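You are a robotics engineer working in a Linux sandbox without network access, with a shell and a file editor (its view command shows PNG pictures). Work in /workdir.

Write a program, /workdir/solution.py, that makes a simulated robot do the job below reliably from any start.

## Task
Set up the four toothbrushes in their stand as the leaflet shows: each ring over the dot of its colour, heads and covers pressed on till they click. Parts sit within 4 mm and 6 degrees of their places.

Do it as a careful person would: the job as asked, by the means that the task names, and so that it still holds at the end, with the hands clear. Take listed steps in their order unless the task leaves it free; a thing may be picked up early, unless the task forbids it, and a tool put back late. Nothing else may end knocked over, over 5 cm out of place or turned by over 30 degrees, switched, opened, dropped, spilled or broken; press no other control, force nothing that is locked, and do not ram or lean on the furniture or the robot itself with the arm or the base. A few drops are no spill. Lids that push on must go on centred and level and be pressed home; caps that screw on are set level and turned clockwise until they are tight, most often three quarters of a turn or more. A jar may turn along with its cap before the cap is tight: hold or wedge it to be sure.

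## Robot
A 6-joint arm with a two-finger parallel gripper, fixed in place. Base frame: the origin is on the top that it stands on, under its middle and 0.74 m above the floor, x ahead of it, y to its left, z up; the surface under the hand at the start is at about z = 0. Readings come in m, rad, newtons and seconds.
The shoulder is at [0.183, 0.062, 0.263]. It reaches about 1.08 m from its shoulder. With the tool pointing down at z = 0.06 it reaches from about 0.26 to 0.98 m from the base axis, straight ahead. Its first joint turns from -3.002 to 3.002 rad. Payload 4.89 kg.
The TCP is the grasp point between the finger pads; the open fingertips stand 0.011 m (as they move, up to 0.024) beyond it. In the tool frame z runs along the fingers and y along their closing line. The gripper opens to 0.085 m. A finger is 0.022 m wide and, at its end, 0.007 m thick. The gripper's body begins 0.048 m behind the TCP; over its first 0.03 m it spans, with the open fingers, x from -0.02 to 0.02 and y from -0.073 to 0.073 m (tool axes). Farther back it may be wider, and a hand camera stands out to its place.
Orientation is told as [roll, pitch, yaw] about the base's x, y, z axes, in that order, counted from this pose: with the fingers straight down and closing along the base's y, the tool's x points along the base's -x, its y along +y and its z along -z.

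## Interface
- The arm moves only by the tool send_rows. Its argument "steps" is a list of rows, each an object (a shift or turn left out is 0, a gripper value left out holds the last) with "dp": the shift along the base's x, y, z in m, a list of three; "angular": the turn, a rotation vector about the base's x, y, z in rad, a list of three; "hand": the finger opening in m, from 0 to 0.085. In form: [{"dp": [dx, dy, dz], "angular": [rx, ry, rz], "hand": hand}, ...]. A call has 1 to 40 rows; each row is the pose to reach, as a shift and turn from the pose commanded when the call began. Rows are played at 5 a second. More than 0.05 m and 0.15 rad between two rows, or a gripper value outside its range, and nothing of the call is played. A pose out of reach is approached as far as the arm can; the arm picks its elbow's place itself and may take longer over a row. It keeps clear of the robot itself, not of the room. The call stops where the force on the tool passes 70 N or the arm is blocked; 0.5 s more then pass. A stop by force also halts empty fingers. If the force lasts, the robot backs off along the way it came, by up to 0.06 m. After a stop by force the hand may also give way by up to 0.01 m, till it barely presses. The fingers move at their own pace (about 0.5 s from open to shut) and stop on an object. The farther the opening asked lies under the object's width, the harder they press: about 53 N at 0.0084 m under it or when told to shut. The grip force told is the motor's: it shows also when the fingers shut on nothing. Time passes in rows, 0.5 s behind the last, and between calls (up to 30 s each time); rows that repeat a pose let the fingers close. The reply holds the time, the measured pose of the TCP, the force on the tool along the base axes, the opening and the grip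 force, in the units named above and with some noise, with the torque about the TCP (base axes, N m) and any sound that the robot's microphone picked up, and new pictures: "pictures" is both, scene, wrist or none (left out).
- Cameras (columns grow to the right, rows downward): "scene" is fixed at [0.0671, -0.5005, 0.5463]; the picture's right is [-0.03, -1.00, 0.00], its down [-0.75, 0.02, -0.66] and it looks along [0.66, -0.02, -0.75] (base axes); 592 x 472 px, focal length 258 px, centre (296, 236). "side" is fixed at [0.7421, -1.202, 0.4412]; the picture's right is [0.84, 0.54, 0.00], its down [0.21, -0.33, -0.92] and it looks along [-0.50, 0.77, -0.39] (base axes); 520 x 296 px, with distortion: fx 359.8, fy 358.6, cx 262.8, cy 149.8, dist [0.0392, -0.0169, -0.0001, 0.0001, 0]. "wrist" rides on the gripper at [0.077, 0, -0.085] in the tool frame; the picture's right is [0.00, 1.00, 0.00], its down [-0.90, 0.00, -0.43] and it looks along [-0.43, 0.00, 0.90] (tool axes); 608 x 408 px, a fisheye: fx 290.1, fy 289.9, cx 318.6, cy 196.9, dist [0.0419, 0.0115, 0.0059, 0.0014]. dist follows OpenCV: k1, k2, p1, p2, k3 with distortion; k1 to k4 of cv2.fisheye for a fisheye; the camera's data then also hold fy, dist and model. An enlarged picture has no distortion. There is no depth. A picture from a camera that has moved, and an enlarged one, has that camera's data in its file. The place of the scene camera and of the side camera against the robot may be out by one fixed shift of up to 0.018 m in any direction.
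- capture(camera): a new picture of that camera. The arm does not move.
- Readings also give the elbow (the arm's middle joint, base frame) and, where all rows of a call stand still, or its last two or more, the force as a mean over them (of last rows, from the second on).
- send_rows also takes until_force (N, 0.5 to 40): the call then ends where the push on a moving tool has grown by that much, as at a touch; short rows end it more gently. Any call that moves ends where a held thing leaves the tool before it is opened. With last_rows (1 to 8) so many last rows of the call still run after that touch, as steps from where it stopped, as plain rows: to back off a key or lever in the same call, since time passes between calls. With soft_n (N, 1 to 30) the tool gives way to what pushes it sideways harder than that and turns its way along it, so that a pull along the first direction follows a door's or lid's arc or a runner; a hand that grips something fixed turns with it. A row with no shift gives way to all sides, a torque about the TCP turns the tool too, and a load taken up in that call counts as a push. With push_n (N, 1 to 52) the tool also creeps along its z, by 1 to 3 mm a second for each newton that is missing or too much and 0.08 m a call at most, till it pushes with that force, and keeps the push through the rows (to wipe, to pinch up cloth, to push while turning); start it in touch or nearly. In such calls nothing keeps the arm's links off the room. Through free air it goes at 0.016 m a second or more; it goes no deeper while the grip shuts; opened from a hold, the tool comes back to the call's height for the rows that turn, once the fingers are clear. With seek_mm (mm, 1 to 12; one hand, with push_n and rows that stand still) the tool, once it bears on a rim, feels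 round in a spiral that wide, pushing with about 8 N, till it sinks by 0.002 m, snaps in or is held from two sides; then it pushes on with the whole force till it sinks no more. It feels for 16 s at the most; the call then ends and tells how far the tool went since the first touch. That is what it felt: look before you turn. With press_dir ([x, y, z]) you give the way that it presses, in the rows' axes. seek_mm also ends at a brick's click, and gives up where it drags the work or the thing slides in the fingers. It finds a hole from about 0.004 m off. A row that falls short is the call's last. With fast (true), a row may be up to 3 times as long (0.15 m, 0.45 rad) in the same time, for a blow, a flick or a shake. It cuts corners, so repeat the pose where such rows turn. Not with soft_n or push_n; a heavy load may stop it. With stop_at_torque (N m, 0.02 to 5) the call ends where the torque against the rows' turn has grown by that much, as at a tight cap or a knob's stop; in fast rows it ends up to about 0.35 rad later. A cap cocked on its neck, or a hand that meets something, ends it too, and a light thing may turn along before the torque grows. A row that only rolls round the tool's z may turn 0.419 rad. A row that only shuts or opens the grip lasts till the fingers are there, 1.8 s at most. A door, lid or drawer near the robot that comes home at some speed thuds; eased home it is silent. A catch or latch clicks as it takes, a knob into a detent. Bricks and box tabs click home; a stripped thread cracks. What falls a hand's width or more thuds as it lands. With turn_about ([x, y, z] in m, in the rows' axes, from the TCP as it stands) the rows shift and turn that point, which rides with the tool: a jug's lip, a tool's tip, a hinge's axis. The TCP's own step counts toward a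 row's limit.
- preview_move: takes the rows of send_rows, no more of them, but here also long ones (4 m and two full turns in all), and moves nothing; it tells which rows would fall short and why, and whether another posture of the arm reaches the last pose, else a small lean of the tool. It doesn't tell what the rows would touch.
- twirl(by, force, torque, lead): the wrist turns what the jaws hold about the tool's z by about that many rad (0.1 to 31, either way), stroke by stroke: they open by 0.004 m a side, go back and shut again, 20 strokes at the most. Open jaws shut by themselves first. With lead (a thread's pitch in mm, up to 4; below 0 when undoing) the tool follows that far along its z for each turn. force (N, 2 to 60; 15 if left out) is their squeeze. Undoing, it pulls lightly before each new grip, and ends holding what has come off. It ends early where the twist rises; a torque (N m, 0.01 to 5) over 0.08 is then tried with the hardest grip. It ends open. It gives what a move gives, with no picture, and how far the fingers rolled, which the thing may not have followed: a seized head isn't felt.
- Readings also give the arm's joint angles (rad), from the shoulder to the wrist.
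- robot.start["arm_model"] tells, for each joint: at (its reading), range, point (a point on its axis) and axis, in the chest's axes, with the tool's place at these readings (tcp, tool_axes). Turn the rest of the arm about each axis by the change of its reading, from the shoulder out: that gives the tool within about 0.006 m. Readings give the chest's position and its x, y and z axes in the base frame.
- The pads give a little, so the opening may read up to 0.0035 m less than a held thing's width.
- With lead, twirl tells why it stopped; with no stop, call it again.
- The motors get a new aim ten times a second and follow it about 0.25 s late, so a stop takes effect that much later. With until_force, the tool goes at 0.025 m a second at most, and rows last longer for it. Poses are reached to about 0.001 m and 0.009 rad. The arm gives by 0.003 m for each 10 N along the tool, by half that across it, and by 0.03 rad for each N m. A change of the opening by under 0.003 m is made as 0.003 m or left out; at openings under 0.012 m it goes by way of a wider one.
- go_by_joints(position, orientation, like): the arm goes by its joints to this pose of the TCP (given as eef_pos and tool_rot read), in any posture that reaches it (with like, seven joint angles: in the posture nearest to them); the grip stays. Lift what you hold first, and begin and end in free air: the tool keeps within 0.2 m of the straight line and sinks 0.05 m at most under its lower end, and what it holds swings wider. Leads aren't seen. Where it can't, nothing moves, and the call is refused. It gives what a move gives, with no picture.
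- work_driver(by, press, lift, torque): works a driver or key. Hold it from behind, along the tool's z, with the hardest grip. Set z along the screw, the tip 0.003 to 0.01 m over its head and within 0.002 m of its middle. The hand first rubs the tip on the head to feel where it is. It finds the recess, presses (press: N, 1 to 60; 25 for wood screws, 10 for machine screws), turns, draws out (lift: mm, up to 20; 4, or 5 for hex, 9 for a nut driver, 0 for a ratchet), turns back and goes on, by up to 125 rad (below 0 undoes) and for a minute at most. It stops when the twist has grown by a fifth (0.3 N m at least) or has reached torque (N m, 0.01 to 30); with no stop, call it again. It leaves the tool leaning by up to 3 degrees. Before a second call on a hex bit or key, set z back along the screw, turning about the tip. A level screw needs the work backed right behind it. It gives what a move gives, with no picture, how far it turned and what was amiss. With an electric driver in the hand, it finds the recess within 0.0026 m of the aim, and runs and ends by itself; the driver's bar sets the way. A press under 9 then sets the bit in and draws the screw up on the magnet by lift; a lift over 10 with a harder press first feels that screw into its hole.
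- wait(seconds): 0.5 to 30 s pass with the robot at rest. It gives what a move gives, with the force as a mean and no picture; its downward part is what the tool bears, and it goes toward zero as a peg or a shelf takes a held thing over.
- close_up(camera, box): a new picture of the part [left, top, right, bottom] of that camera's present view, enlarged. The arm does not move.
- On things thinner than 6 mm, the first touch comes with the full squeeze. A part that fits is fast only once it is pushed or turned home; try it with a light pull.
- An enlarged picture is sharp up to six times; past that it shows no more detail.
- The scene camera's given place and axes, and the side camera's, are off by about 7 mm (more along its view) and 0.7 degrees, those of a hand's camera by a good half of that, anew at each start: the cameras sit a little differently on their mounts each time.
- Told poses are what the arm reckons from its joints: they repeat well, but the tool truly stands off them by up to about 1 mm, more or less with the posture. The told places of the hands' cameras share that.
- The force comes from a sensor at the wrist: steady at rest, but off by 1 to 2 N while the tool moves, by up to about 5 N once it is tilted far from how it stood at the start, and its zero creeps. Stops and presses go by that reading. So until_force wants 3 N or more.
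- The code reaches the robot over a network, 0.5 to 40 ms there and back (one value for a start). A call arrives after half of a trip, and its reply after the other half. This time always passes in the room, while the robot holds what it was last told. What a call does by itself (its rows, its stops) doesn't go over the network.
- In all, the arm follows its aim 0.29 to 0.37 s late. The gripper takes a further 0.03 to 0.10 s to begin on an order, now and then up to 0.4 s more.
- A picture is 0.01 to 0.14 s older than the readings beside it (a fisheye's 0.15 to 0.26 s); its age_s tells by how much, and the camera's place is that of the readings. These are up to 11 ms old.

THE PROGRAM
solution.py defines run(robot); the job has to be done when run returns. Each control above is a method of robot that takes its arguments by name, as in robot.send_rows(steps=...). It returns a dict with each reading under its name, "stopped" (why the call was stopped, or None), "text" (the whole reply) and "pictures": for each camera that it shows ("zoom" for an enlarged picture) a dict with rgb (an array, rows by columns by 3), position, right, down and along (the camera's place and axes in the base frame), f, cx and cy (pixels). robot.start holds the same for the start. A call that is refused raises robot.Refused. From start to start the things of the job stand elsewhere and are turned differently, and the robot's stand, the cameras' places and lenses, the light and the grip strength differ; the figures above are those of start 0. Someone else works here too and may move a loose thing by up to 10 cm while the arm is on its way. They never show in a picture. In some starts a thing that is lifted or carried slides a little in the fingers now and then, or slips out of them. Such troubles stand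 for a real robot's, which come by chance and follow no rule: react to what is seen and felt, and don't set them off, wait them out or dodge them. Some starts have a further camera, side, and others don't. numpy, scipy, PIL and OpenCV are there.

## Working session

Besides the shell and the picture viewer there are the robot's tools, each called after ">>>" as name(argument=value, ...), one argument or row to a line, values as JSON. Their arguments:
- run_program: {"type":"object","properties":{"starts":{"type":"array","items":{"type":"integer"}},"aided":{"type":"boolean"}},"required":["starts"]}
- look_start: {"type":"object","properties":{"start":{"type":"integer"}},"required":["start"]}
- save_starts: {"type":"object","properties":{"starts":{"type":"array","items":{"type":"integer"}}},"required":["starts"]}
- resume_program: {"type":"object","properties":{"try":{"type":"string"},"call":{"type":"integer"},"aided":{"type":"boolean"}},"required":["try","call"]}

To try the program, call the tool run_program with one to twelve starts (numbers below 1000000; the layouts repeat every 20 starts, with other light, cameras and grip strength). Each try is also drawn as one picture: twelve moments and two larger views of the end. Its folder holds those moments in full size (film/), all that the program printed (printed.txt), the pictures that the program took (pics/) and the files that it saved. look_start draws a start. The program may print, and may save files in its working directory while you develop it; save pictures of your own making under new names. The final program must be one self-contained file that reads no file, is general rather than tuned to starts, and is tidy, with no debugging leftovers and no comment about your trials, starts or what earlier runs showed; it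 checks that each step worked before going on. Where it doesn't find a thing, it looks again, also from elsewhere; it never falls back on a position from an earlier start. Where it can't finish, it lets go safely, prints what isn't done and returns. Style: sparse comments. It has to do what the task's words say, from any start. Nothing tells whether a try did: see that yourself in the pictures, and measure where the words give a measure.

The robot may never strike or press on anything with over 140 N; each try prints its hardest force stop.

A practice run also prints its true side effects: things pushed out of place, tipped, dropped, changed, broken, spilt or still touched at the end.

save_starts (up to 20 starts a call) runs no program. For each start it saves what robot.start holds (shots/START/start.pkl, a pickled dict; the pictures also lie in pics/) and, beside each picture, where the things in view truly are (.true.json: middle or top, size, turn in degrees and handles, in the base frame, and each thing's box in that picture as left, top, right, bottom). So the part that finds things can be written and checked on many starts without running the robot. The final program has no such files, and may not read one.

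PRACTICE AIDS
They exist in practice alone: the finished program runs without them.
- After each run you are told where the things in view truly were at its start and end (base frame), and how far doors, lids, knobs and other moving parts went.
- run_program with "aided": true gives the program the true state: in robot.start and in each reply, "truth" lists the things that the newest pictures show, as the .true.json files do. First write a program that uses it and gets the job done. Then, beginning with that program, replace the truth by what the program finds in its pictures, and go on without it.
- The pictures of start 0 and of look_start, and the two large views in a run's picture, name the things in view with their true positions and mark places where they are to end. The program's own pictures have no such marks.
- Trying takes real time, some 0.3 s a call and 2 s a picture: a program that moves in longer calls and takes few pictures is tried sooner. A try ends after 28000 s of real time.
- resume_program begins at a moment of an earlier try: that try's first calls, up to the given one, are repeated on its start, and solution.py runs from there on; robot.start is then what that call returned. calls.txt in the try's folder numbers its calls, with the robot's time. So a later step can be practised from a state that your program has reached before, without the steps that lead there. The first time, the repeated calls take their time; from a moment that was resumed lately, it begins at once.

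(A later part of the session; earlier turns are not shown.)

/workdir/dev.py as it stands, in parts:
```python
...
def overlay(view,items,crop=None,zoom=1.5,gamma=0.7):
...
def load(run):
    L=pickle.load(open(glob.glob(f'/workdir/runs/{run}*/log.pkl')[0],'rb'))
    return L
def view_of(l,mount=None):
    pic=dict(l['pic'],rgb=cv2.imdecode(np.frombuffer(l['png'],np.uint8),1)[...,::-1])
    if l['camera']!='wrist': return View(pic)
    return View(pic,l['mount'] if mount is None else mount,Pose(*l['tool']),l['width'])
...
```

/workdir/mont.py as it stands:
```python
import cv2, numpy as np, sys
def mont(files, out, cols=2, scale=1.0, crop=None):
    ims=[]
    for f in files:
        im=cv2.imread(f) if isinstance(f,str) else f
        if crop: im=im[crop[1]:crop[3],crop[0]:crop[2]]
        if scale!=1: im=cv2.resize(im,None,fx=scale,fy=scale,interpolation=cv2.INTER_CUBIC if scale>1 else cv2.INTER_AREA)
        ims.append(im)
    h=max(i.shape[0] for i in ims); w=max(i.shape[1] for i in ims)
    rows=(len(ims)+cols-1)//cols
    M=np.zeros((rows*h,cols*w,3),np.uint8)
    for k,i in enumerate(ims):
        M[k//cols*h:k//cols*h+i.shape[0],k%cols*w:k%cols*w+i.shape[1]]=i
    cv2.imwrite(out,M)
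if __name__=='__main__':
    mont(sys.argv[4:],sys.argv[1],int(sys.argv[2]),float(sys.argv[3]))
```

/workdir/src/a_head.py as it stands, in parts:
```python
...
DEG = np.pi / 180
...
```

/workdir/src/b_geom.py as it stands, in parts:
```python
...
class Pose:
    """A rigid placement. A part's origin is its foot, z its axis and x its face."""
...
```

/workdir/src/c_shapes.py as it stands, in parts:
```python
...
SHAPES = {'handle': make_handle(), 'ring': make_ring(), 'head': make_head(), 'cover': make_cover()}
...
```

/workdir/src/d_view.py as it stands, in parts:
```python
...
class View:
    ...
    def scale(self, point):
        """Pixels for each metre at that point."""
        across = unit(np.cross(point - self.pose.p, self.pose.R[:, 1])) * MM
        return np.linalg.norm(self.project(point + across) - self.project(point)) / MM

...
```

```bash
cd /workdir && cat src/h_job.py
```

```text
# ---------------------------------------------------------------- the job

@dataclass(frozen=True)
class Kind:
    """How a part is held and put on. Heights are in m above its foot, `seat` and `gate` above the handle's."""
    width: float
    opening: float
    squeeze: float
    low: float
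    high: float
    seat: float
    gate: float
    tiers: tuple
    faced: bool = False
    clicks: bool = False


KINDS = {
    'handle': Kind(0.0267, 0.037, 0.018, 0.086, 0.112, 0.0, 0.028, ((0.0135, 0.113), (0.01, 0.128), (0.002, 0.147)), faced=True),
    'ring': Kind(0.0184, 0.028, 0.012, 0.0012, 0.009, 0.118, 0.1272, ((0.0092, 0.009),)),
    'head': Kind(0.013, 0.024, 0.0, 0.008, 0.023, 0.129, 0.147, ((0.009, 0.066),), faced=True, clicks=True),
    'cover': Kind(0.0255, 0.040, 0.017, 0.052, 0.084, 0.112, 0.195, ((0.013, 0.0865),), clicks=True),
}


class Part:
    def __init__(self, name, pose, colour=None):
        self.name, self.pose, self.colour = name, pose, colour
        self.kind, self.shape = KINDS[name], SHAPES[name]
        self.place, self.done = None, False

    def blocks(self):
        return [post(self.pose.p, radius, self.pose.p[2] + top) for radius, top in self.kind.tiers]

    def ends(self, pose=None):
        box = [(x, y, z) for x in (-1, 1) for y in (-1, 1) for z in (0, 1)]
        return (pose or self.pose)(np.array(box) * (self.shape.radius, self.shape.radius, self.shape.length))


class Job:
    def __init__(self, robot):
        self.robot, self.arm = robot, Arm(robot)
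        self.stand, self.dots = None, None
        self.trays, self.fixtures, self.parts = [], [], []
        self.held, self.in_hand = None, None

    # moving about

    def blocks(self, but=None):
        found = [Block(self.stand, STAND_HALF, 0.01, STAND.length)] if self.stand else []
        for part in self.parts:
            if part is not self.held and part is not but and part.pose:
                found += part.blocks()
        return found + self.fixtures

    def others(self, but=None):
        """What may hide a thing from the camera."""
        return [(part.shape, self.arm.tool @ self.in_hand if part is self.held else part.pose)
                for part in self.parts if part is not but and part.pose]

    def route(self, goal, joints):
        """Poses from here to the goal, high enough over all that is known, turning where the arm has room."""
        arm = self.arm
        start, end = tool_angles(arm.tool.R), tool_angles(goal.R)
        swing = joints[0] - joints[5] - arm.joints[0] + arm.joints[5]
        end[0] = start[0] + swing + wrap(end[0] - start[0] - swing)
        sweep = np.abs(end - start).sum()
        hub = (arm.tool.p + goal.p) / 2
        if sweep > 0.4:
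            out = (hub - arm.pivots[0]) * (1, 1, 0)
            hub = hub - out + unit(out) * np.clip(np.linalg.norm(out), 0.42, 0.7)
        line = np.vstack([np.linspace(arm.tool.p, hub, 50, endpoint=False), np.linspace(hub, goal.p, 51)])
        radius = np.linalg.norm((line[1:] - arm.pivots[0])[:, :2], axis=1)
        turns = np.clip(np.minimum(radius - 0.36, 0.76 - radius), 1e-3, 0.04)
        turns /= turns.sum()
        effort = np.maximum(np.linalg.norm(np.diff(line, axis=0), axis=1) / 0.04, turns * sweep / 0.135) + 1e-6
        table = np.c_[line, start + np.r_[0, np.cumsum(turns)][:, None] * (end - start)]
        marks = np.linspace(0, effort.sum(), int(effort.sum()) + 2)
        poses = [Pose(row[:3], tool_axes(*row[3:])) for row in interp1d(np.r_[0, np.cumsum(effort)], table.T,
                                                                        fill_value='extrapolate')(marks).T]
        hull = hand_points(arm.opening)
        if self.held:
            hull = np.vstack([hull, body_points(self.held.shape, self.in_hand)])
        rise = rise_needed(np.array([pose(hull) for pose in poses]), self.blocks(), 0.018)
        heights = np.array([pose.p[2] for pose in poses]) + np.maximum(rise + (0.02 if self.held else 0.011), 0)
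        needed = np.pad(np.where(rise > -0.03, heights, 0), 2, 'edge')
        heights = np.maximum(heights, np.lib.stride_tricks.sliding_window_view(needed, 5).max(1))
        heights = np.minimum(np.maximum.accumulate(heights), np.maximum.accumulate(heights[::-1])[::-1])
        poses = [Pose([*pose.p[:2], z], pose.R) for pose, z in zip(poses, heights)]
        return poses[:1] * (2 if heights[0] > arm.tool.p[2] + 0.002 else 0) + poses[1:] + [poses[-1], goal]

    def travel(self, goal):
        joints = self.arm.solve(goal)
        if joints is not None:
            for _ in range(3):
                if self.arm.follow(self.route(goal, joints), step=0.045, hold=1):
                    return
        raise Trouble('the arm could not get there')

    def viewpoint(self, point, distance, yaw, lean):
        eye = Pose((0, 0, 0), tool_axes(yaw, lean)) @ self.arm.eye_in_tool
        return Pose(point - distance * eye.R @ unit(np.array([0, -0.15, 1])) - eye.p, tool_axes(yaw, lean))

    def look_at(self, point, distance, yaw=None, lean=15 * DEG):
        """Points the wrist camera at the place, from as near that direction as the arm allows."""
        yaw = tool_angles(self.arm.tool.R)[0] if yaw is None else yaw
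        if not self.held:
            self.arm.opening = 0.085
        for off, tip in sorted(itertools.product(np.arange(-6, 6) * np.pi / 6, (0, -0.4, 0.3, -0.7)),
                               key=lambda c: abs(c[0]) + 3 * abs(c[1])):
            goal = self.viewpoint(point, distance, yaw + off, lean + tip)
            if clearance(goal(hand_points(self.arm.opening)), self.blocks()) > 0.015 and self.arm.reaches(goal):
                return self.travel(goal)
        raise Trouble('the arm could not look there')

    # taking stock

    def fixed_views(self):
        return [View(self.robot.capture(camera=name)['pictures'][name])
                for name in ('scene', 'side') if name in self.robot.start['pictures']]

    def guesses(self, shape):
        """Rough places of the stand or the trays: first from the start's pictures, then from new ones."""
        for _, pose in find_slabs(View(self.robot.start['pictures']['scene']), shape, 1 if shape is STAND else 2):
            yield pose
        for views in (lambda: [self.arm.picture()], self.fixed_views):
            found = [slab for view in views() for slab in find_slabs(view, shape, 3)]
            yield from (pose for merit, pose in sorted(found, key=lambda slab: -slab[0]) if merit > 0.45)

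    def survey(self):
        scene = View(self.robot.start['pictures']['scene'])
        self.fence([pose for _, pose in find_slabs(scene, TRAY, 2)])
        self.find_stand()
        self.calibrate()
        self.find_trays()

    def fence(self, trays):
        """Until their contents are known, trays count as tall. The leaflet stands behind them."""
        self.fixtures = [Block(tray, TRAY_HALF + 0.02, 0.01, 0.155) for tray in trays]
        back = min([tray.p[0] - TRAY_HALF[0] for tray in trays], default=self.arm.tool.p[0]) - 0.13
        self.fixtures.append(Block(upright((back - 0.3, -0.6, 0)), (0.3, 0.3), 0.01, 0.295))

    def find_stand(self):
        for guess in self.guesses(STAND):
            self.look_at(guess.at(STAND.length), 0.3, self.arm.easy_yaw(guess.p))
            view = self.arm.picture()
            near = [pose for _, pose in find_slabs(view, STAND, 1)]
            for start in near + [guess]:
                pose, share = fit_level(STAND, start, view, 0.024, 6 * DEG)
                pose, dots = read_dots(pose, view)
                if share > 0.4 and dots:
                    self.stand, self.dots = pose, dots
                    return
        raise Trouble('the stand was not found')

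    def calibrate(self):
        """Looks at the stand's dots from several sides to learn how the wrist camera really sits."""
        arm, sightings = self.arm, []
        middle = arm.easy_yaw(self.stand.p)
        for off, lean, distance in ((0, 0, 0.22), (100, 5, 0.24), (50, 40, 0.26), (-50, -15, 0.27), (-110, 20, 0.26)):
            self.look_at(self.stand.at(STAND.length), distance, middle + off * DEG, lean * DEG)
            view = arm.picture(self.stand(DOTS.reshape(-1, 3) * (1.5, 1.2, 1)))
            pose, share = fit_level(STAND, self.stand, view, 0.016, 3 * DEG, spread=(0.02, 0.02, 0.02, 0.05, 0.05, 0.1))
            if share > 0.5:
                sightings.append((view, view.project(pose(DOTS.reshape(-1, 3)))))
        if len(sightings) < 4:
            raise Trouble('the stand\'s dots were not seen well enough')
        arm.mount, self.stand, _ = calibrate(sightings, self.stand)

    def find_trays(self):
        found = {}
        for guess in self.guesses(TRAY):
            if any(np.linalg.norm(guess.p - tray.p) < 0.12 for tray in found.values()):
                continue
            self.look_at(guess.p, 0.34, 0.0)
            view = self.arm.picture()
            near = [pose for _, pose in find_slabs(view, TRAY, 2) if np.linalg.norm(pose.p - guess.p) < 0.12]
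            tray, share = max((fit_level(TRAY, start, view, 0.02, 4.5 * DEG) for start in near + [guess]),
                              key=lambda fit: fit[1])
            if share < 0.25:
                continue
            scores = [(sum(search(SHAPES[name], [side @ upright(slot)], lattice(2 * MM, MM), view, MM)[1] for slot in row),
                       name, side) for name, row in (('handle', BACK_ROW), ('head', FRONT_ROW))
                      for side in (tray, tray.spun(np.pi))]
            _, name, side = max(scores, key=lambda score: score[0])
            found[name] = side
            if len(found) == 2:
                break
        else:
            raise Trouble('the two trays were not found')
        self.trays = [found['handle'], found['head']]
        self.parts = [Part(name, tray @ upright(slot)) for name, tray, row in
                      (('handle', self.trays[0], BACK_ROW), ('head', self.trays[1], FRONT_ROW),
                       ('cover', self.trays[1], BACK_ROW)) for slot in row]
        self.parts += [Part('ring', None, colour) for colour in self.dots]
        self.furnish()

    def furnish(self):
        """The trays with their cups and pegs, the leaflet behind them and the tub at the end of the row."""
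        self.fence(self.trays)
        self.fixtures = self.fixtures[-1:]
        for tray in self.trays:
            self.fixtures += [Block(tray, TRAY_HALF, 0.014, TRAY_FLOOR), Block(tray, TRAY_HALF, 0.014, TRAY_RIM, 3 * MM)]
        self.fixtures += [post(self.trays[0](slot), 0.017, CUP_TOP) for slot in BACK_ROW]
        self.fixtures += [post(self.trays[1](slot), 0.003, 0.02) for slot in FRONT_ROW]
        outward = np.sign(self.trays[0].inverse()(self.trays[1].p)[1]) * -Y
        self.fixtures.append(Block(self.trays[0] @ upright(outward * 0.29 - X * 0.1), (0.16, 0.13), 0.01, 0.1))

    def floor(self, point):
        inside = [Block(tray, TRAY_HALF, 0.014, 0).beside(point) < 0 for tray in self.trays]
        return TRAY_FLOOR if any(inside) else 0.0

    def find_rings(self):
        middle = self.trays[0]((0.06, 0, 0))
        self.look_at(middle, 0.3, 0.0)
        view = self.arm.picture()
        for ring in self.parts:
            if ring.name == 'ring' and ring.place is None:
                blobs = ring_blobs(view, middle, 0.25, self.dots[ring.colour])
                if blobs:
                    ring.pose = upright([*blobs[0][:2], self.floor(blobs[0])], self.trays[0].yaw)

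    def locate(self, part):
        """Looks closely at a standing part and corrects its pose; tells whether it is there."""
        view = self.arm.picture(np.vstack([part.ends() + 0.008 * way for way in (X, -X, Y, -Y)]))
        spins = np.arange(-30, 31, 10) * DEG if part.name == 'head' else [0]
        pose, _ = search(part.shape, [part.pose.spun(a) for a in spins], lattice(8 * MM, 0.7 * MM), view, 0.5 * MM,
                         self.others(part))
        spread = (0.01, 0.01, 1e-4, 1e-4, 1e-4, 0.3 if part.kind.faced else 1e-4)
        pose, share = refine(part.shape, pose, [view], spread, others=self.others(part))
        if share > 0.2:
            part.pose = part.name == 'handle' and see_button(pose, view) or pose
        return share > 0.2

    # taking a part

    def home(self, part, place):
        return self.stand @ upright(HOLES[place] + Z * part.kind.seat)

    def room(self, tools, part, pose):
        """The clearance of the open hand at each of the tool poses, taken round the part at that pose."""
        near = [block for block in self.blocks(part) if block.top > pose.p[2] + part.kind.low - MM
                and block.beside(pose.p) < 0.2 and (block.beside(pose.p) > 0 or block.top > pose.at(part.kind.high)[2])]
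        hand = hand_points(part.kind.opening)
        return clearance(np.array([tool(hand) for tool in tools]), near)

    def rise(self, part):
        return max(0.04, part.shape.length - part.kind.low + 0.014)

    def plan_grip(self, part, goal):
        """The best way to hold the part, as the tool's pose in the part's frame."""
        kind, tip = part.kind, finger_tip(part.kind.width)
        line = np.linspace(kind.low, kind.high, 12)[:, None] * Z
        grips, costs = [], []
        for azimuth, lean, offset in itertools.product(np.arange(24) * 15 * DEG, np.array([0, 12, -12, 22, -22, 32, -32]) * DEG,
                                                       np.arange(-12, 13, 3) * MM):
            axes = tool_axes(azimuth, lean)
            grip = Pose(turn(Z * azimuth)[:, 0] * offset + Z * (kind.low + 0.011 * abs(np.sin(lean))) - axes[:, 2] * tip, axes)
            x, _, z = grip.inverse()(line).T
            touch = (np.abs(x) < 0.0085) & (z < tip + 1e-6) & (z > tip - 0.036)
            on_button = part.name == 'handle' and abs(np.sin(azimuth)) > 0.75
            if touch.mean() > 0.55 and not on_button:
                grips.append(grip)
                costs.append(abs(lean) * 6 + 4 * (1 - touch.mean()) + 250 * abs(x[touch].mean())
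                             + (2 if kind.faced else 0.3) * np.cos(azimuth))
        room = self.room([part.pose @ grip for grip in grips], part, part.pose)
        if kind.faced:
            room = np.minimum(room, self.room([goal @ grip for grip in grips], part, goal))
        costs = np.array(costs) + (np.maximum(0.008 - room, 0) / 0.0025) ** 2
        for i in np.argsort(costs):
            tool = part.pose @ grips[i]
            there = [goal.shifted(Z * z) @ grips[i] for z in (0, 0.06)] if kind.faced else []
            if room[i] > 0.5 * MM and self.arm.reaches(*there, tool.shifted(Z * self.rise(part)), tool):
                return grips[i]
        raise Trouble('there is no way to take hold of it')

    def pick(self, part, goal):
        arm, kind = self.arm, part.kind
        arm.opening = kind.opening
        for _ in range(3):
            grip, before = self.plan_grip(part, goal), part.pose
            self.travel((part.pose @ grip).shifted(Z * self.rise(part)))
            if not self.locate(part):
                raise Trouble('it is not where it was')
            if np.linalg.norm(part.pose.p - before.p) < 0.003 and abs(wrap(part.pose.yaw - before.yaw)) < 0.15:
                break
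        tool = part.pose @ grip
        arm.follow([tool.shifted(Z * self.rise(part))], hold=0)
        if not arm.follow([tool], step=0.005, hold=1, until_force=5):
            raise Trouble('the fingers met something on the way down')
        arm.grip(kind.squeeze)
        if abs(arm.width - kind.width) > 0.003:
            raise Trouble('the fingers did not close on it')
        self.held, self.in_hand = part, arm.tool.inverse() @ part.pose
        self.in_hand.p[1] = 0

    # putting it on

    def turned_freely(self, part, goal):
        """A round part may go on turned any way: the way with most room, the camera in front."""
        goals = [goal.spun(a) for a in np.arange(24) * 15 * DEG]
        tools = [pose @ self.in_hand.inverse() for pose in goals]
        costs = (np.maximum(0.012 - self.room(tools, part, goal), 0) / 0.003) ** 2
        costs = costs + [np.cos(tool_angles(tool.R)[0] - self.stand.yaw) for tool in tools]
        for i in np.argsort(costs):
            if self.arm.reaches(tools[i].shifted(Z * (part.kind.gate - part.kind.seat + 0.03)), tools[i]):
                return goals[i]
        raise Trouble('its place is out of reach')

    def see_held(self, view):
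        """Measures how the part now sits in the fingers; tells by how much its foot and face have moved."""
        part, tool = self.held, self.arm.tool
        before = tool @ self.in_hand
        pads = tool((0, 0, 0.012))
        tilts = [turn(tool.R[:, 1] * a * DEG) for a in (0, 3, -3, 7, -7)]
        poses = [Pose(pads + R @ (before.p - pads), R @ before.R) for R in tilts]
        frame = np.array([np.cross(tool.R[:, 1], before.R[:, 2]), tool.R[:, 1], before.R[:, 2]]).T
        shifts = (lattice(0.004, 0.7 * MM, [frame[:, 0]])[:, None] + lattice(0.012, 0.7 * MM, [frame[:, 2]])).reshape(-1, 3)
        pose, _ = search(part.shape, poses, shifts, view, 0.5 * MM)
        if part.name == 'head':
            pose, _ = search(part.shape, [pose.spun(a) for a in np.arange(-48, 49, 4) * DEG],
                             lattice(MM, 0.5 * MM, frame.T), view, 0.3 * MM)
        pose, share = refine(part.shape, pose, [view], (0.002, 0.001, 0.003, 0.01, 0.03, 0.2 if part.kind.faced else 1e-4),
                             frame=frame)
        pose = part.name == 'handle' and see_button(pose, view) or pose
        self.in_hand = tool.inverse() @ pose
        return np.linalg.norm(pose.p - before.p) + 0.03 * np.linalg.norm(turn_of(pose.R @ before.R.T))

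    def member(self, name, place):
        return next(part for part in self.parts if part.name == name and part.place == place)

    def see_target(self, part, place, view):
        """Where the part's way in truly is, as a shift from where it should be."""
        if part.name == 'handle':
            pose, share = fit_level(STAND, self.stand, view, 0.006, 1.5 * DEG, self.others())
            if share < 0.4:
                raise Trouble('the stand is not where it was')
            self.stand = pose
            return np.zeros(3)
        handle = self.member('handle', place)
        others = self.others(handle)
        pose, _ = search(handle.shape, [handle.pose], lattice(4 * MM, 0.5 * MM), view, 0.4 * MM, others)
        handle.pose, share = refine(handle.shape, pose, [view], (0.002, 0.002, 1e-4, 0.003, 0.003, 0.05), others=others)
        if share < 0.2:
            raise Trouble('the handle is not where it was')
        return (handle.pose.at(part.kind.gate) - self.home(handle, place).p) * (1, 1, 0)

    def put(self, part, place):
        arm, kind = self.arm, part.kind
        depth = kind.gate - kind.seat
        goal = self.home(part, place)
        spin = 0 if kind.faced else self.turned_freely(part, goal).yaw - goal.yaw
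        for _ in range(3):
            goal = self.home(part, place).spun(spin)
            self.travel(goal.shifted(Z * (depth + 0.028)) @ self.in_hand.inverse())
            below = self.stand(DOTS[place]) if part.name == 'handle' else part.ends(goal.shifted(-0.015 * Z))
            view = arm.picture(np.vstack([part.ends(arm.tool @ self.in_hand), below]))
            moved = self.see_held(view)
            off = self.see_target(part, place, view)
            if moved < 0.003:
                break
        goal = self.home(part, place).spun(spin).shifted(off)
        self.enter(part, goal, depth)
        if kind.clicks:
            self.press(goal)
        self.release(part, place)

    def height(self, goal):
        return (self.arm.tool @ self.in_hand).p[2] - goal.p[2]

    def enter(self, part, goal, depth):
        """Lowers the part through its way in, feeling round for it where it meets an edge."""
        arm, to_tool = self.arm, self.in_hand.inverse()
        circle = [np.array([np.cos(a), np.sin(a), 0]) for a in np.arange(6) * np.pi / 3]
        for off in [np.zeros(3)] + [r * MM * way for r in (1, 2) for way in circle]:
            above = goal.shifted(off + Z * (depth + 2 * MM)) @ to_tool
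            arm.follow([above], step=0.02, hold=1)
            arm.settle(above, self.in_hand.p)
            free = arm.force[2]
            arm.shift(-6 * MM * Z)
            if arm.force[2] - free < 3:
                last = 0.008 if part.kind.clicks else -0.004
                arm.follow([arm.tool.shifted(Z * (last - self.height(goal)))], step=0.003, hold=1, until_force=5)
                if self.height(goal) < max(last, -0.002) + 0.0045:
                    return
            arm.follow([above], step=0.02, hold=0)
        raise Trouble('it would not go in')

    def press(self, goal):
        arm, free = self.arm, self.arm.force[2]
        clicked = False
        while not clicked and arm.force[2] - free < 55 and self.height(goal) > -0.008:
            clicked = bool(arm.shift(-2 * MM * Z).get('heard'))
        arm.send([Pose([*arm.aim.p[:2], arm.tool.p[2]], arm.aim.R)] * 2)
        return clicked

    def release(self, part, place):
        arm = self.arm
        part.pose, part.place = self.home(part, place), place
        self.held = None
        arm.grip(part.kind.opening)
        arm.follow([arm.tool.shifted(Z * self.rise(part))], step=0.02, hold=1)
        self.locate(part)

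    def work(self):
        self.survey()
        for name in KINDS:
            if name == 'ring':
                self.find_rings()
            for place, colour in enumerate(self.dots):
                free = [part for part in self.parts if part.name == name and part.place is None and part.colour in (None, colour)]
                part = min(free, key=lambda part: np.linalg.norm(part.pose.p - self.stand.p))
                self.pick(part, self.home(part, place))
                self.put(part, place)
                part.done = True


def run(robot):
    Job(robot).work()
```

```bash
cd /workdir && cat dbg.py dev.py ed.py build.py
```

```text
# ---- development wrapper: records calls, pictures and fits
import pickle as _pk, time as _tm, traceback as _tb
np.set_printoptions(precision=1,suppress=True,linewidth=220)
_L=[]; _S=dict(truth=None,t=0,n=0,job=None,depth=0,cpu=_tm.process_time())
_F=open('trace.txt','w')
def _say(*a): print('%3d'%_S['n'],' '*_S['depth'],*a,file=_F); _F.flush()
def _show(p): return '%s yaw %.1f tilt %.1f'%(p.p*1000,p.yaw/DEG,p.tilt/DEG) if p else None
class _Robot:
    def __init__(s,r): s.r=r; s.start=r.start; _S['truth']=r.start.get('truth')
    def __getattr__(s,n):
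        def f(**k):
            r=getattr(s.r,n)(**k); _S['n']+=1
            if r.get('truth'): _S['truth']=r['truth']
            if n=='send_rows':
                _say('.',len(k['steps']),'rows',np.array(r['eef_pos'])*1000,'F',np.array(r['contact_force']),'w %.1f'%(r['gripper_width']*1000),r.get('heard') or '',(r['stopped'] or '')[:70])
            if n in('capture','close_up'):
                pic=list(r['pictures'].values())[0]; j=_S['job']
                _L.append(dict(pic={a:b for a,b in pic.items() if a!='rgb'},png=cv2.imencode('.jpg',pic['rgb'][...,::-1],[1,97,cv2.IMWRITE_JPEG_SAMPLING_FACTOR,cv2.IMWRITE_JPEG_SAMPLING_FACTOR_444])[1].tobytes(),n=_S['n'],truth=_S['truth'],camera=k['camera'],fits=[],mount=j.arm.mount,tool=(j.arm.tool.p,j.arm.tool.R),width=j.arm.width,held=j.held and (j.held.name,j.in_hand.p.copy(),j.in_hand.R)))
                _say('picture',len(_L)-1)
            return r
        return f
_refine=refine
def refine(shape,pose,views,spread,*a,**k):
    out=_refine(shape,pose,views,spread,*a,**k)
    name=next(n for n,s in {**SHAPES,'stand':STAND,'tray':TRAY}.items() if s is shape)
    mid=out[0].at(shape.length/2); T=[t for t in _S['truth'] or [] if name in t['name']]; extra=''
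    if T:
        t=min(T,key=lambda t:np.linalg.norm(t['centre']-mid)); extra='| err %s yaw %.1f (tilt %s)'%((mid-t['centre'])*1000,wrap(out[0].yaw+np.pi/2-t['yaw']*DEG)/DEG,t['tilt'])
    _say('fit',name,_show(out[0]),'share %.2f'%out[1],extra)
    if _L: _L[-1]['fits'].append((name,out[0].p,out[0].R,out[1]))
    return out
_calibrate=calibrate
def calibrate(*a):
    out=_calibrate(*a); _say('mount',out[0][:3]/DEG,out[0][3:]*1000,_show(out[1]),'rms %.2f'%(out[2]*1000)); return out
def _brief(x):
    if isinstance(x,Part): return (x.colour or '')+x.name
    if isinstance(x,Pose): return _show(x)
    if isinstance(x,View): return ''
    if isinstance(x,float): return '%.4f'%x
    if isinstance(x,np.ndarray): return x*1000
    return x
def _trace(name):
    f=getattr(Job,name)
    def g(s,*a,**k):
        _S['job']=s; _say('>',name,*[_brief(x) for x in a if not isinstance(x,Pose)]); _S['depth']+=1
        try:
            out=f(s,*a,**k)
            if name=='plan_grip': _say('= grip',out.p*1000,tool_angles(out.R)/DEG)
            elif out is not None: _say('=',_brief(out))
            return out
        except Trouble as e:
            _say('!',repr(e)); raise
        finally: _S['depth']-=1
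    setattr(Job,name,g)
for _n,_f in list(vars(Job).items()):
    if callable(_f) and _n not in ('__init__','blocks','others','route','travel','viewpoint','look_at','guesses','fence','furnish','floor','home','room','rise','member','height','fixed_views') and not _n.startswith('_'): _trace(_n)
_run=run
def run(robot):
    t=_tm.time()
    try: _run(_Robot(robot))
    except Exception: print(_tb.format_exc()[-700:]); _say(_tb.format_exc())
    finally:
        _pk.dump(_L,open('log.pkl','wb')); print('real %.0f s, cpu %.0f s, pictures %d'%(_tm.time()-t,_tm.process_time()-_S['cpu'],len(_L)))
import glob,pickle
from mont import mont
exec(''.join(open(f).read() for f in sorted(glob.glob('/workdir/src/[a-h]_*.py'))))
np.set_printoptions(precision=2,suppress=True,linewidth=200)
def overlay(view,items,crop=None,zoom=1.5,gamma=0.7):
    im=(255*(view.rgb[...,::-1]/255.)**gamma).astype(np.uint8); o=np.zeros(2)
    if crop:
        uv=np.vstack([outline(s,p,view)[1] for s,p in items]); c=(uv.min(0)+uv.max(0))/2; h=(uv.max(0)-uv.min(0)).max()/2+12
        o=c-h; zoom=crop/(2*h)
        im=cv2.warpAffine(im,np.array([[zoom,0,-o[0]*zoom],[0,zoom,-o[1]*zoom]]),(crop,crop),flags=cv2.INTER_CUBIC)
    else: im=cv2.warpAffine(im,np.array([[zoom,0,0],[0,zoom,0.]]),(int(view.size[0]*zoom),int(view.size[1]*zoom)),flags=cv2.INTER_CUBIC)
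    for s,p in items:
        for uv in outline(s,p,view,[i for i in items if i[1] is not p])[1]:
            cv2.circle(im,tuple(np.round((uv-o)*zoom*16).astype(int).tolist()),16,(0,0,255),-1,cv2.LINE_AA,4)
    return im
def show(p): return '%s yaw %.1f tilt %.2f'%(p.p*1000,p.yaw/DEG,p.tilt/DEG)
MOUNT0=np.r_[np.radians([0.099,0.713,0.643]),np.array([-1.843,2.73,0.79])/1000]
def old(run,i,w=0.085):
    l=pickle.load(open(f'/workdir/runs/{run}/log.pkl','rb'))[i]
    return View(l['pic'],MOUNT0,Pose(l['p'],l['R']),w)
ALL={**SHAPES,'stand':STAND,'tray':TRAY}
def load(run):
    L=pickle.load(open(glob.glob(f'/workdir/runs/{run}*/log.pkl')[0],'rb'))
    return L
def view_of(l,mount=None):
    pic=dict(l['pic'],rgb=cv2.imdecode(np.frombuffer(l['png'],np.uint8),1)[...,::-1])
    if l['camera']!='wrist': return View(pic)
    return View(pic,l['mount'] if mount is None else mount,Pose(*l['tool']),l['width'])
def sheet(run,ids,cols=3,size=608,marks=True,out='/workdir/v/a.png',crop=False):
    L=load(run); ims=[]
    for i in ids:
        v=view_of(L[i]); items=[(ALL[n],Pose(p,R)) for n,p,R,q in L[i]['fits']] if marks else []
        im=overlay(v,items,size if crop and items else None,zoom=size/608); cv2.putText(im,str(i),(3,20),0,0.7,(0,255,0),2); ims.append(im)
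    mont(ims,out,cols)
def sub(f,a,b,count=1):
    p='/workdir/src/'+f; s=open(p).read()
    assert s.count(a)>=1,(f,a)
    assert count!=1 or s.count(a)==1,(f,a,s.count(a))
    open(p,'w').write(s.replace(a,b))
def between(f,a,b,new):
    p='/workdir/src/'+f; s=open(p).read()
    i=s.index(a); j=s.index(b,i+1) if b else len(s)
    open(p,'w').write(s[:i]+new+s[j:])
import glob,sys
src=''.join(open(f).read() for f in sorted(glob.glob('/workdir/src/[a-h]_*.py')))
for extra in sys.argv[1:]: src+='\n\n'+open(extra).read()
open('/workdir/solution.py','w').write(src)
```

```bash
cd /workdir && ls runs && cut -c1-170 runs/014_start0/trace.txt | grep -v ' \. ' | tail -150
```

```text
002_start0
003_start0
004_start0
005_start0
006_start0
007_start0
008_start0
008_start1
008_start2
008_start3
008_start4
008_start5
009_start0
010_start0
011_start0
012_start0
013_start0
014_start0
 68     fit handle [ 247.2 -880.4    4.4] yaw 0.4 tilt 0.0 share 0.53 | err [ 0.2 -0.4 -0.1] yaw 0.4 (tilt 0)
 68     = True
 71   > put handle 3
 73    picture 22
 73    > see_held 
 73     fit handle [ 269.3 -514.1   61.2] yaw 112.0 tilt 0.8 share 0.59 | err [-0.2  0.1 -3.3] yaw -1.0 (tilt 0)
 73     = 0.0047
 73    > see_target handle 3 
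 73     fit stand [ 350.  -480.3   -0.2] yaw 112.6 tilt 0.0 share 0.97 | err [-1.   0.7  0.1] yaw -0.4 (tilt 0)
 73     = [0. 0. 0.]
 75    picture 23
 75    > see_held 
 75     fit handle [ 268.4 -514.2   63.5] yaw 112.8 tilt 0.2 share 0.58 | err [-0.5  0.6 -4. ] yaw 1.8 (tilt 0)
 75     = 0.0008
 75    > see_target handle 3 
 75     fit stand [ 350.  -480.4   -0.2] yaw 112.6 tilt 0.0 share 0.95 | err [-1.   0.6  0.1] yaw -0.4 (tilt 0)
 75     = [0. 0. 0.]
 75    > enter handle 0.0280
 78    > release handle 3
 80     > locate handle
 81      picture 24
 81      fit handle [ 268.3 -513.7    7.8] yaw 112.6 tilt 0.0 share 0.45 | err [ 0.3  2.3 -0.7] yaw 0.6 (tilt 0)
 81      = True
 81   > find_rings
 83    picture 25
 83   > pick bluering
 83    > plan_grip bluering
 83     = grip [ 0.   0.  25.6] [180.   0.   0.]
 85    > locate bluering
 86     picture 26
 86     fit ring [ 409.2 -815.    -0. ] yaw 0.4 tilt 0.0 share 0.76 | err [0.2 0.  0.5] yaw -20.6 (tilt 0)
 86     = True
 89   > put bluering 0
 89    > turned_freely bluering
 89     = [ 431.7 -446.4  125.8] yaw 37.6 tilt 0.0
 91    picture 27
 91    > see_held 
 91     fit ring [ 430.3 -447.7  160.4] yaw 37.7 tilt 1.9 share 0.69 | err [-1.6 -0.6 -4.1] yaw -20.3 (tilt 0)
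 91     = 0.0050
 91    > see_target bluering 0 
 91     fit handle [ 434.3 -445.3    7.8] yaw 112.5 tilt 0.0 share 0.63 | err [ 0.3  0.7 -0.7] yaw -0.5 (tilt 0)
 91     = [2.6 1.1 0. ]
 93    picture 28
 93    > see_held 
 93     fit ring [ 432.2 -446.1  163.2] yaw 37.6 tilt 0.2 share 0.69 | err [-0.8 -0.1 -4.3] yaw -20.4 (tilt 2)
 93     = 0.0013
 93    > see_target bluering 0 
 93     fit handle [ 434.7 -445.2    7.8] yaw 112.5 tilt 0.0 share 0.66 | err [ 0.7  0.9 -0.7] yaw -0.5 (tilt 0)
 93     = [3.  1.3 0. ]
 93    > enter bluering 0.0092
 96    > release bluering 0
 98     > locate bluering
 99      picture 29
 99      fit ring [ 435.  -444.8  125.8] yaw 112.6 tilt 0.0 share 0.66 | err [0.  1.2 0.3] yaw 56.6 (tilt 0)
 99      = True
 99   > pick pinkring
 99    > plan_grip pinkring
 99     = grip [-2.1  2.1 25.6] [135.   0.   0.]
100    > locate pinkring
101     picture 30
101     fit ring [ 323.2 -880.6    4.4] yaw 0.4 tilt 0.0 share 0.72 | err [ 0.2 -0.6  0.9] yaw 0.4 (tilt 0)
101     = True
104   > put pinkring 1
104    > turned_freely pinkring
104     = [ 377.2 -469.   125.8] yaw 82.6 tilt 0.0
106    picture 31
106    > see_held 
106     fit ring [ 375.9 -470.3  159.2] yaw 82.7 tilt 2.2 share 0.60 | err [-0.9 -0.2 -4.3] yaw -0.3 (tilt 0)
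106     = 0.0050
106    > see_target pinkring 1 
106     fit handle [ 379.8 -467.3    7.8] yaw 111.6 tilt 0.0 share 0.64 | err [-0.2  1.7 -0.7] yaw -0.4 (tilt 0)
106     = [2.6 1.7 0. ]
108    picture 32
108    > see_held 
108     fit ring [ 375.7 -469.8  161. ] yaw 82.7 tilt 2.7 share 0.59 | err [-2.1 -0.6 -5.5] yaw -0.3 (tilt 2)
108     = 0.0038
108    > see_target pinkring 1 
108     fit handle [ 379.9 -467.5    7.8] yaw 111.6 tilt 0.1 share 0.64 | err [-0.1  1.6 -0.7] yaw -0.4 (tilt 0)
108     = [2.7 1.7 0. ]
110    picture 33
110    > see_held 
110     fit ring [ 378.9 -468.5  164.9] yaw 82.7 tilt 2.5 share 0.65 | err [-0.2  0.4 -4.6] yaw -0.3 (tilt 5)
110     = 0.0039
110    > see_target pinkring 1 
110     fit handle [ 380.3 -467.9    7.8] yaw 111.6 tilt 0.2 share 0.69 | err [ 0.3  1.3 -0.7] yaw -0.4 (tilt 0)
110     = [3.  1.5 0. ]
110    > enter pinkring 0.0092
114    > release pinkring 1
116     > locate pinkring
117      picture 34
117      fit ring [ 380.6 -467.2  125.8] yaw 112.6 tilt 0.0 share 0.65 | err [0.6 1.8 0.3] yaw 29.6 (tilt 0)
117      = True
117   > pick greenring
117    > plan_grip greenring
117     = grip [ 0.   0.  25.6] [180.   0.   0.]
118    > locate greenring
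119     picture 35
119     fit ring [ 323.8 -699.6    4.4] yaw 0.4 tilt 0.0 share 0.65 | err [0.8 0.4 0.9] yaw 0.4 (tilt 0)
119     = True
122   > put greenring 2
122    > turned_freely greenring
122     = [ 322.7 -491.7  125.8] yaw 97.6 tilt 0.0
124    picture 36
124    > see_held 
124     fit ring [ 323.4 -493.7  159.3] yaw 97.9 tilt 1.5 share 0.80 | err [ 0.4 -0.6 -4.2] yaw -0.1 (tilt 0)
124     = 0.0052
124    > see_target greenring 2 
124     fit handle [ 323.  -489.9    7.8] yaw 112.5 tilt 0.0 share 0.60 | err [ 0.   1.2 -0.7] yaw 0.5 (tilt 0)
124     = [0.3 1.9 0. ]
126    picture 37
126    > see_held 
126     fit ring [ 323.1 -491.8  163. ] yaw 97.4 tilt 0.3 share 0.76 | err [ 0.1  0.2 -4.5] yaw 0.4 (tilt 1)
126     = 0.0005
126    > see_target greenring 2 
126     fit handle [ 323.  -489.8    7.8] yaw 112.5 tilt 0.1 share 0.60 | err [-0.   1.2 -0.7] yaw 0.5 (tilt 0)
126     = [0.2 1.9 0. ]
126    > enter greenring 0.0092
132    > release greenring 2
134     > locate greenring
135      picture 38
135      fit ring [ 323.1 -489.3  125.8] yaw 112.6 tilt 0.0 share 0.48 | err [0.1 1.7 0.3] yaw 15.6 (tilt 0)
135      = True
135   > pick orangering
135    > plan_grip orangering
135     ! Trouble('there is no way to take hold of it')
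135    ! Trouble('there is no way to take hold of it')
135   ! Trouble('there is no way to take hold of it')
135  Traceback (most recent call last):
  File "solution.py", line 1186, in run
    try: _run(_Robot(robot))
         ~~~~^^^^^^^^^^^^^^^
  File "solution.py", line 1124, in run
    Job(robot).work()
    ~~~~~~~~~~~~~~~^^
  File "solution.py", line 1173, in g
    out=f(s,*a,**k)
  File "solution.py", line 1118, in work
    self.pick(part, self.home(part, place))
    ~~~~~~~~~^^^^^^^^^^^^^^^^^^^^^^^^^^^^^^
  File "solution.py", line 1173, in g
    out=f(s,*a,**k)
  File "solution.py", line 986, in pick
    grip, before = self.plan_grip(part, goal), part.pose
                   ~~~~~~~~~~~~~~^^^^^^^^^^^^
  File "solution.py", line 1173, in g
    out=f(s,*a,**k)
  File "solution.py", line 980, in plan_grip
    raise Trouble('there is no way to take hold of it')
<run_path>.Trouble: there is no way to take hold of it
```

View /workdir/start0/pics/000_scene.png

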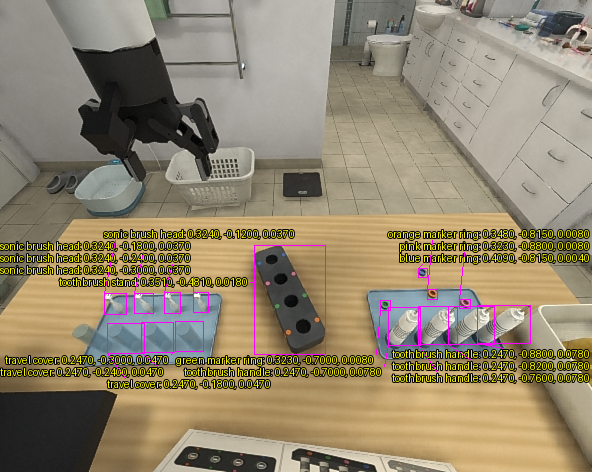

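```bash
cd /workdir && cat > t6.py <<'E'
from dev import *
L=load('014'); ims=[]
for i in (22,27,36):
    l=L[i]; v=view_of(l); n,p,R=l['held']; pose=v.tool@Pose(p,R)
    print(n,p*1000,l['mount'][:3]/DEG,l['mount'][3:]*1000, v.scale(pose.p)/1000)
    ims.append(overlay(v,[(SHAPES[n],pose)],600))
for i in (26,30,35):
    l=L[i]; v=view_of(l); n,p,R,q=l['fits'][0]
    ims.append(overlay(v,[(SHAPES[n],Pose(p,R))],600))
mont(ims,'v/a.png',3)
E
python3 t6.py
```

```text
handle [ -0.03   0.   110.21] [0.   0.82 0.45] [-2.23  1.59  0.75] 2.4902062469185413
ring [-0.08  0.   26.12] [0.   0.82 0.45] [-2.23  1.59  0.75] 12.90410751249922
ring [-0.6   0.   25.52] [0.   0.82 0.45] [-2.23  1.59  0.75] 12.754826085764531
```

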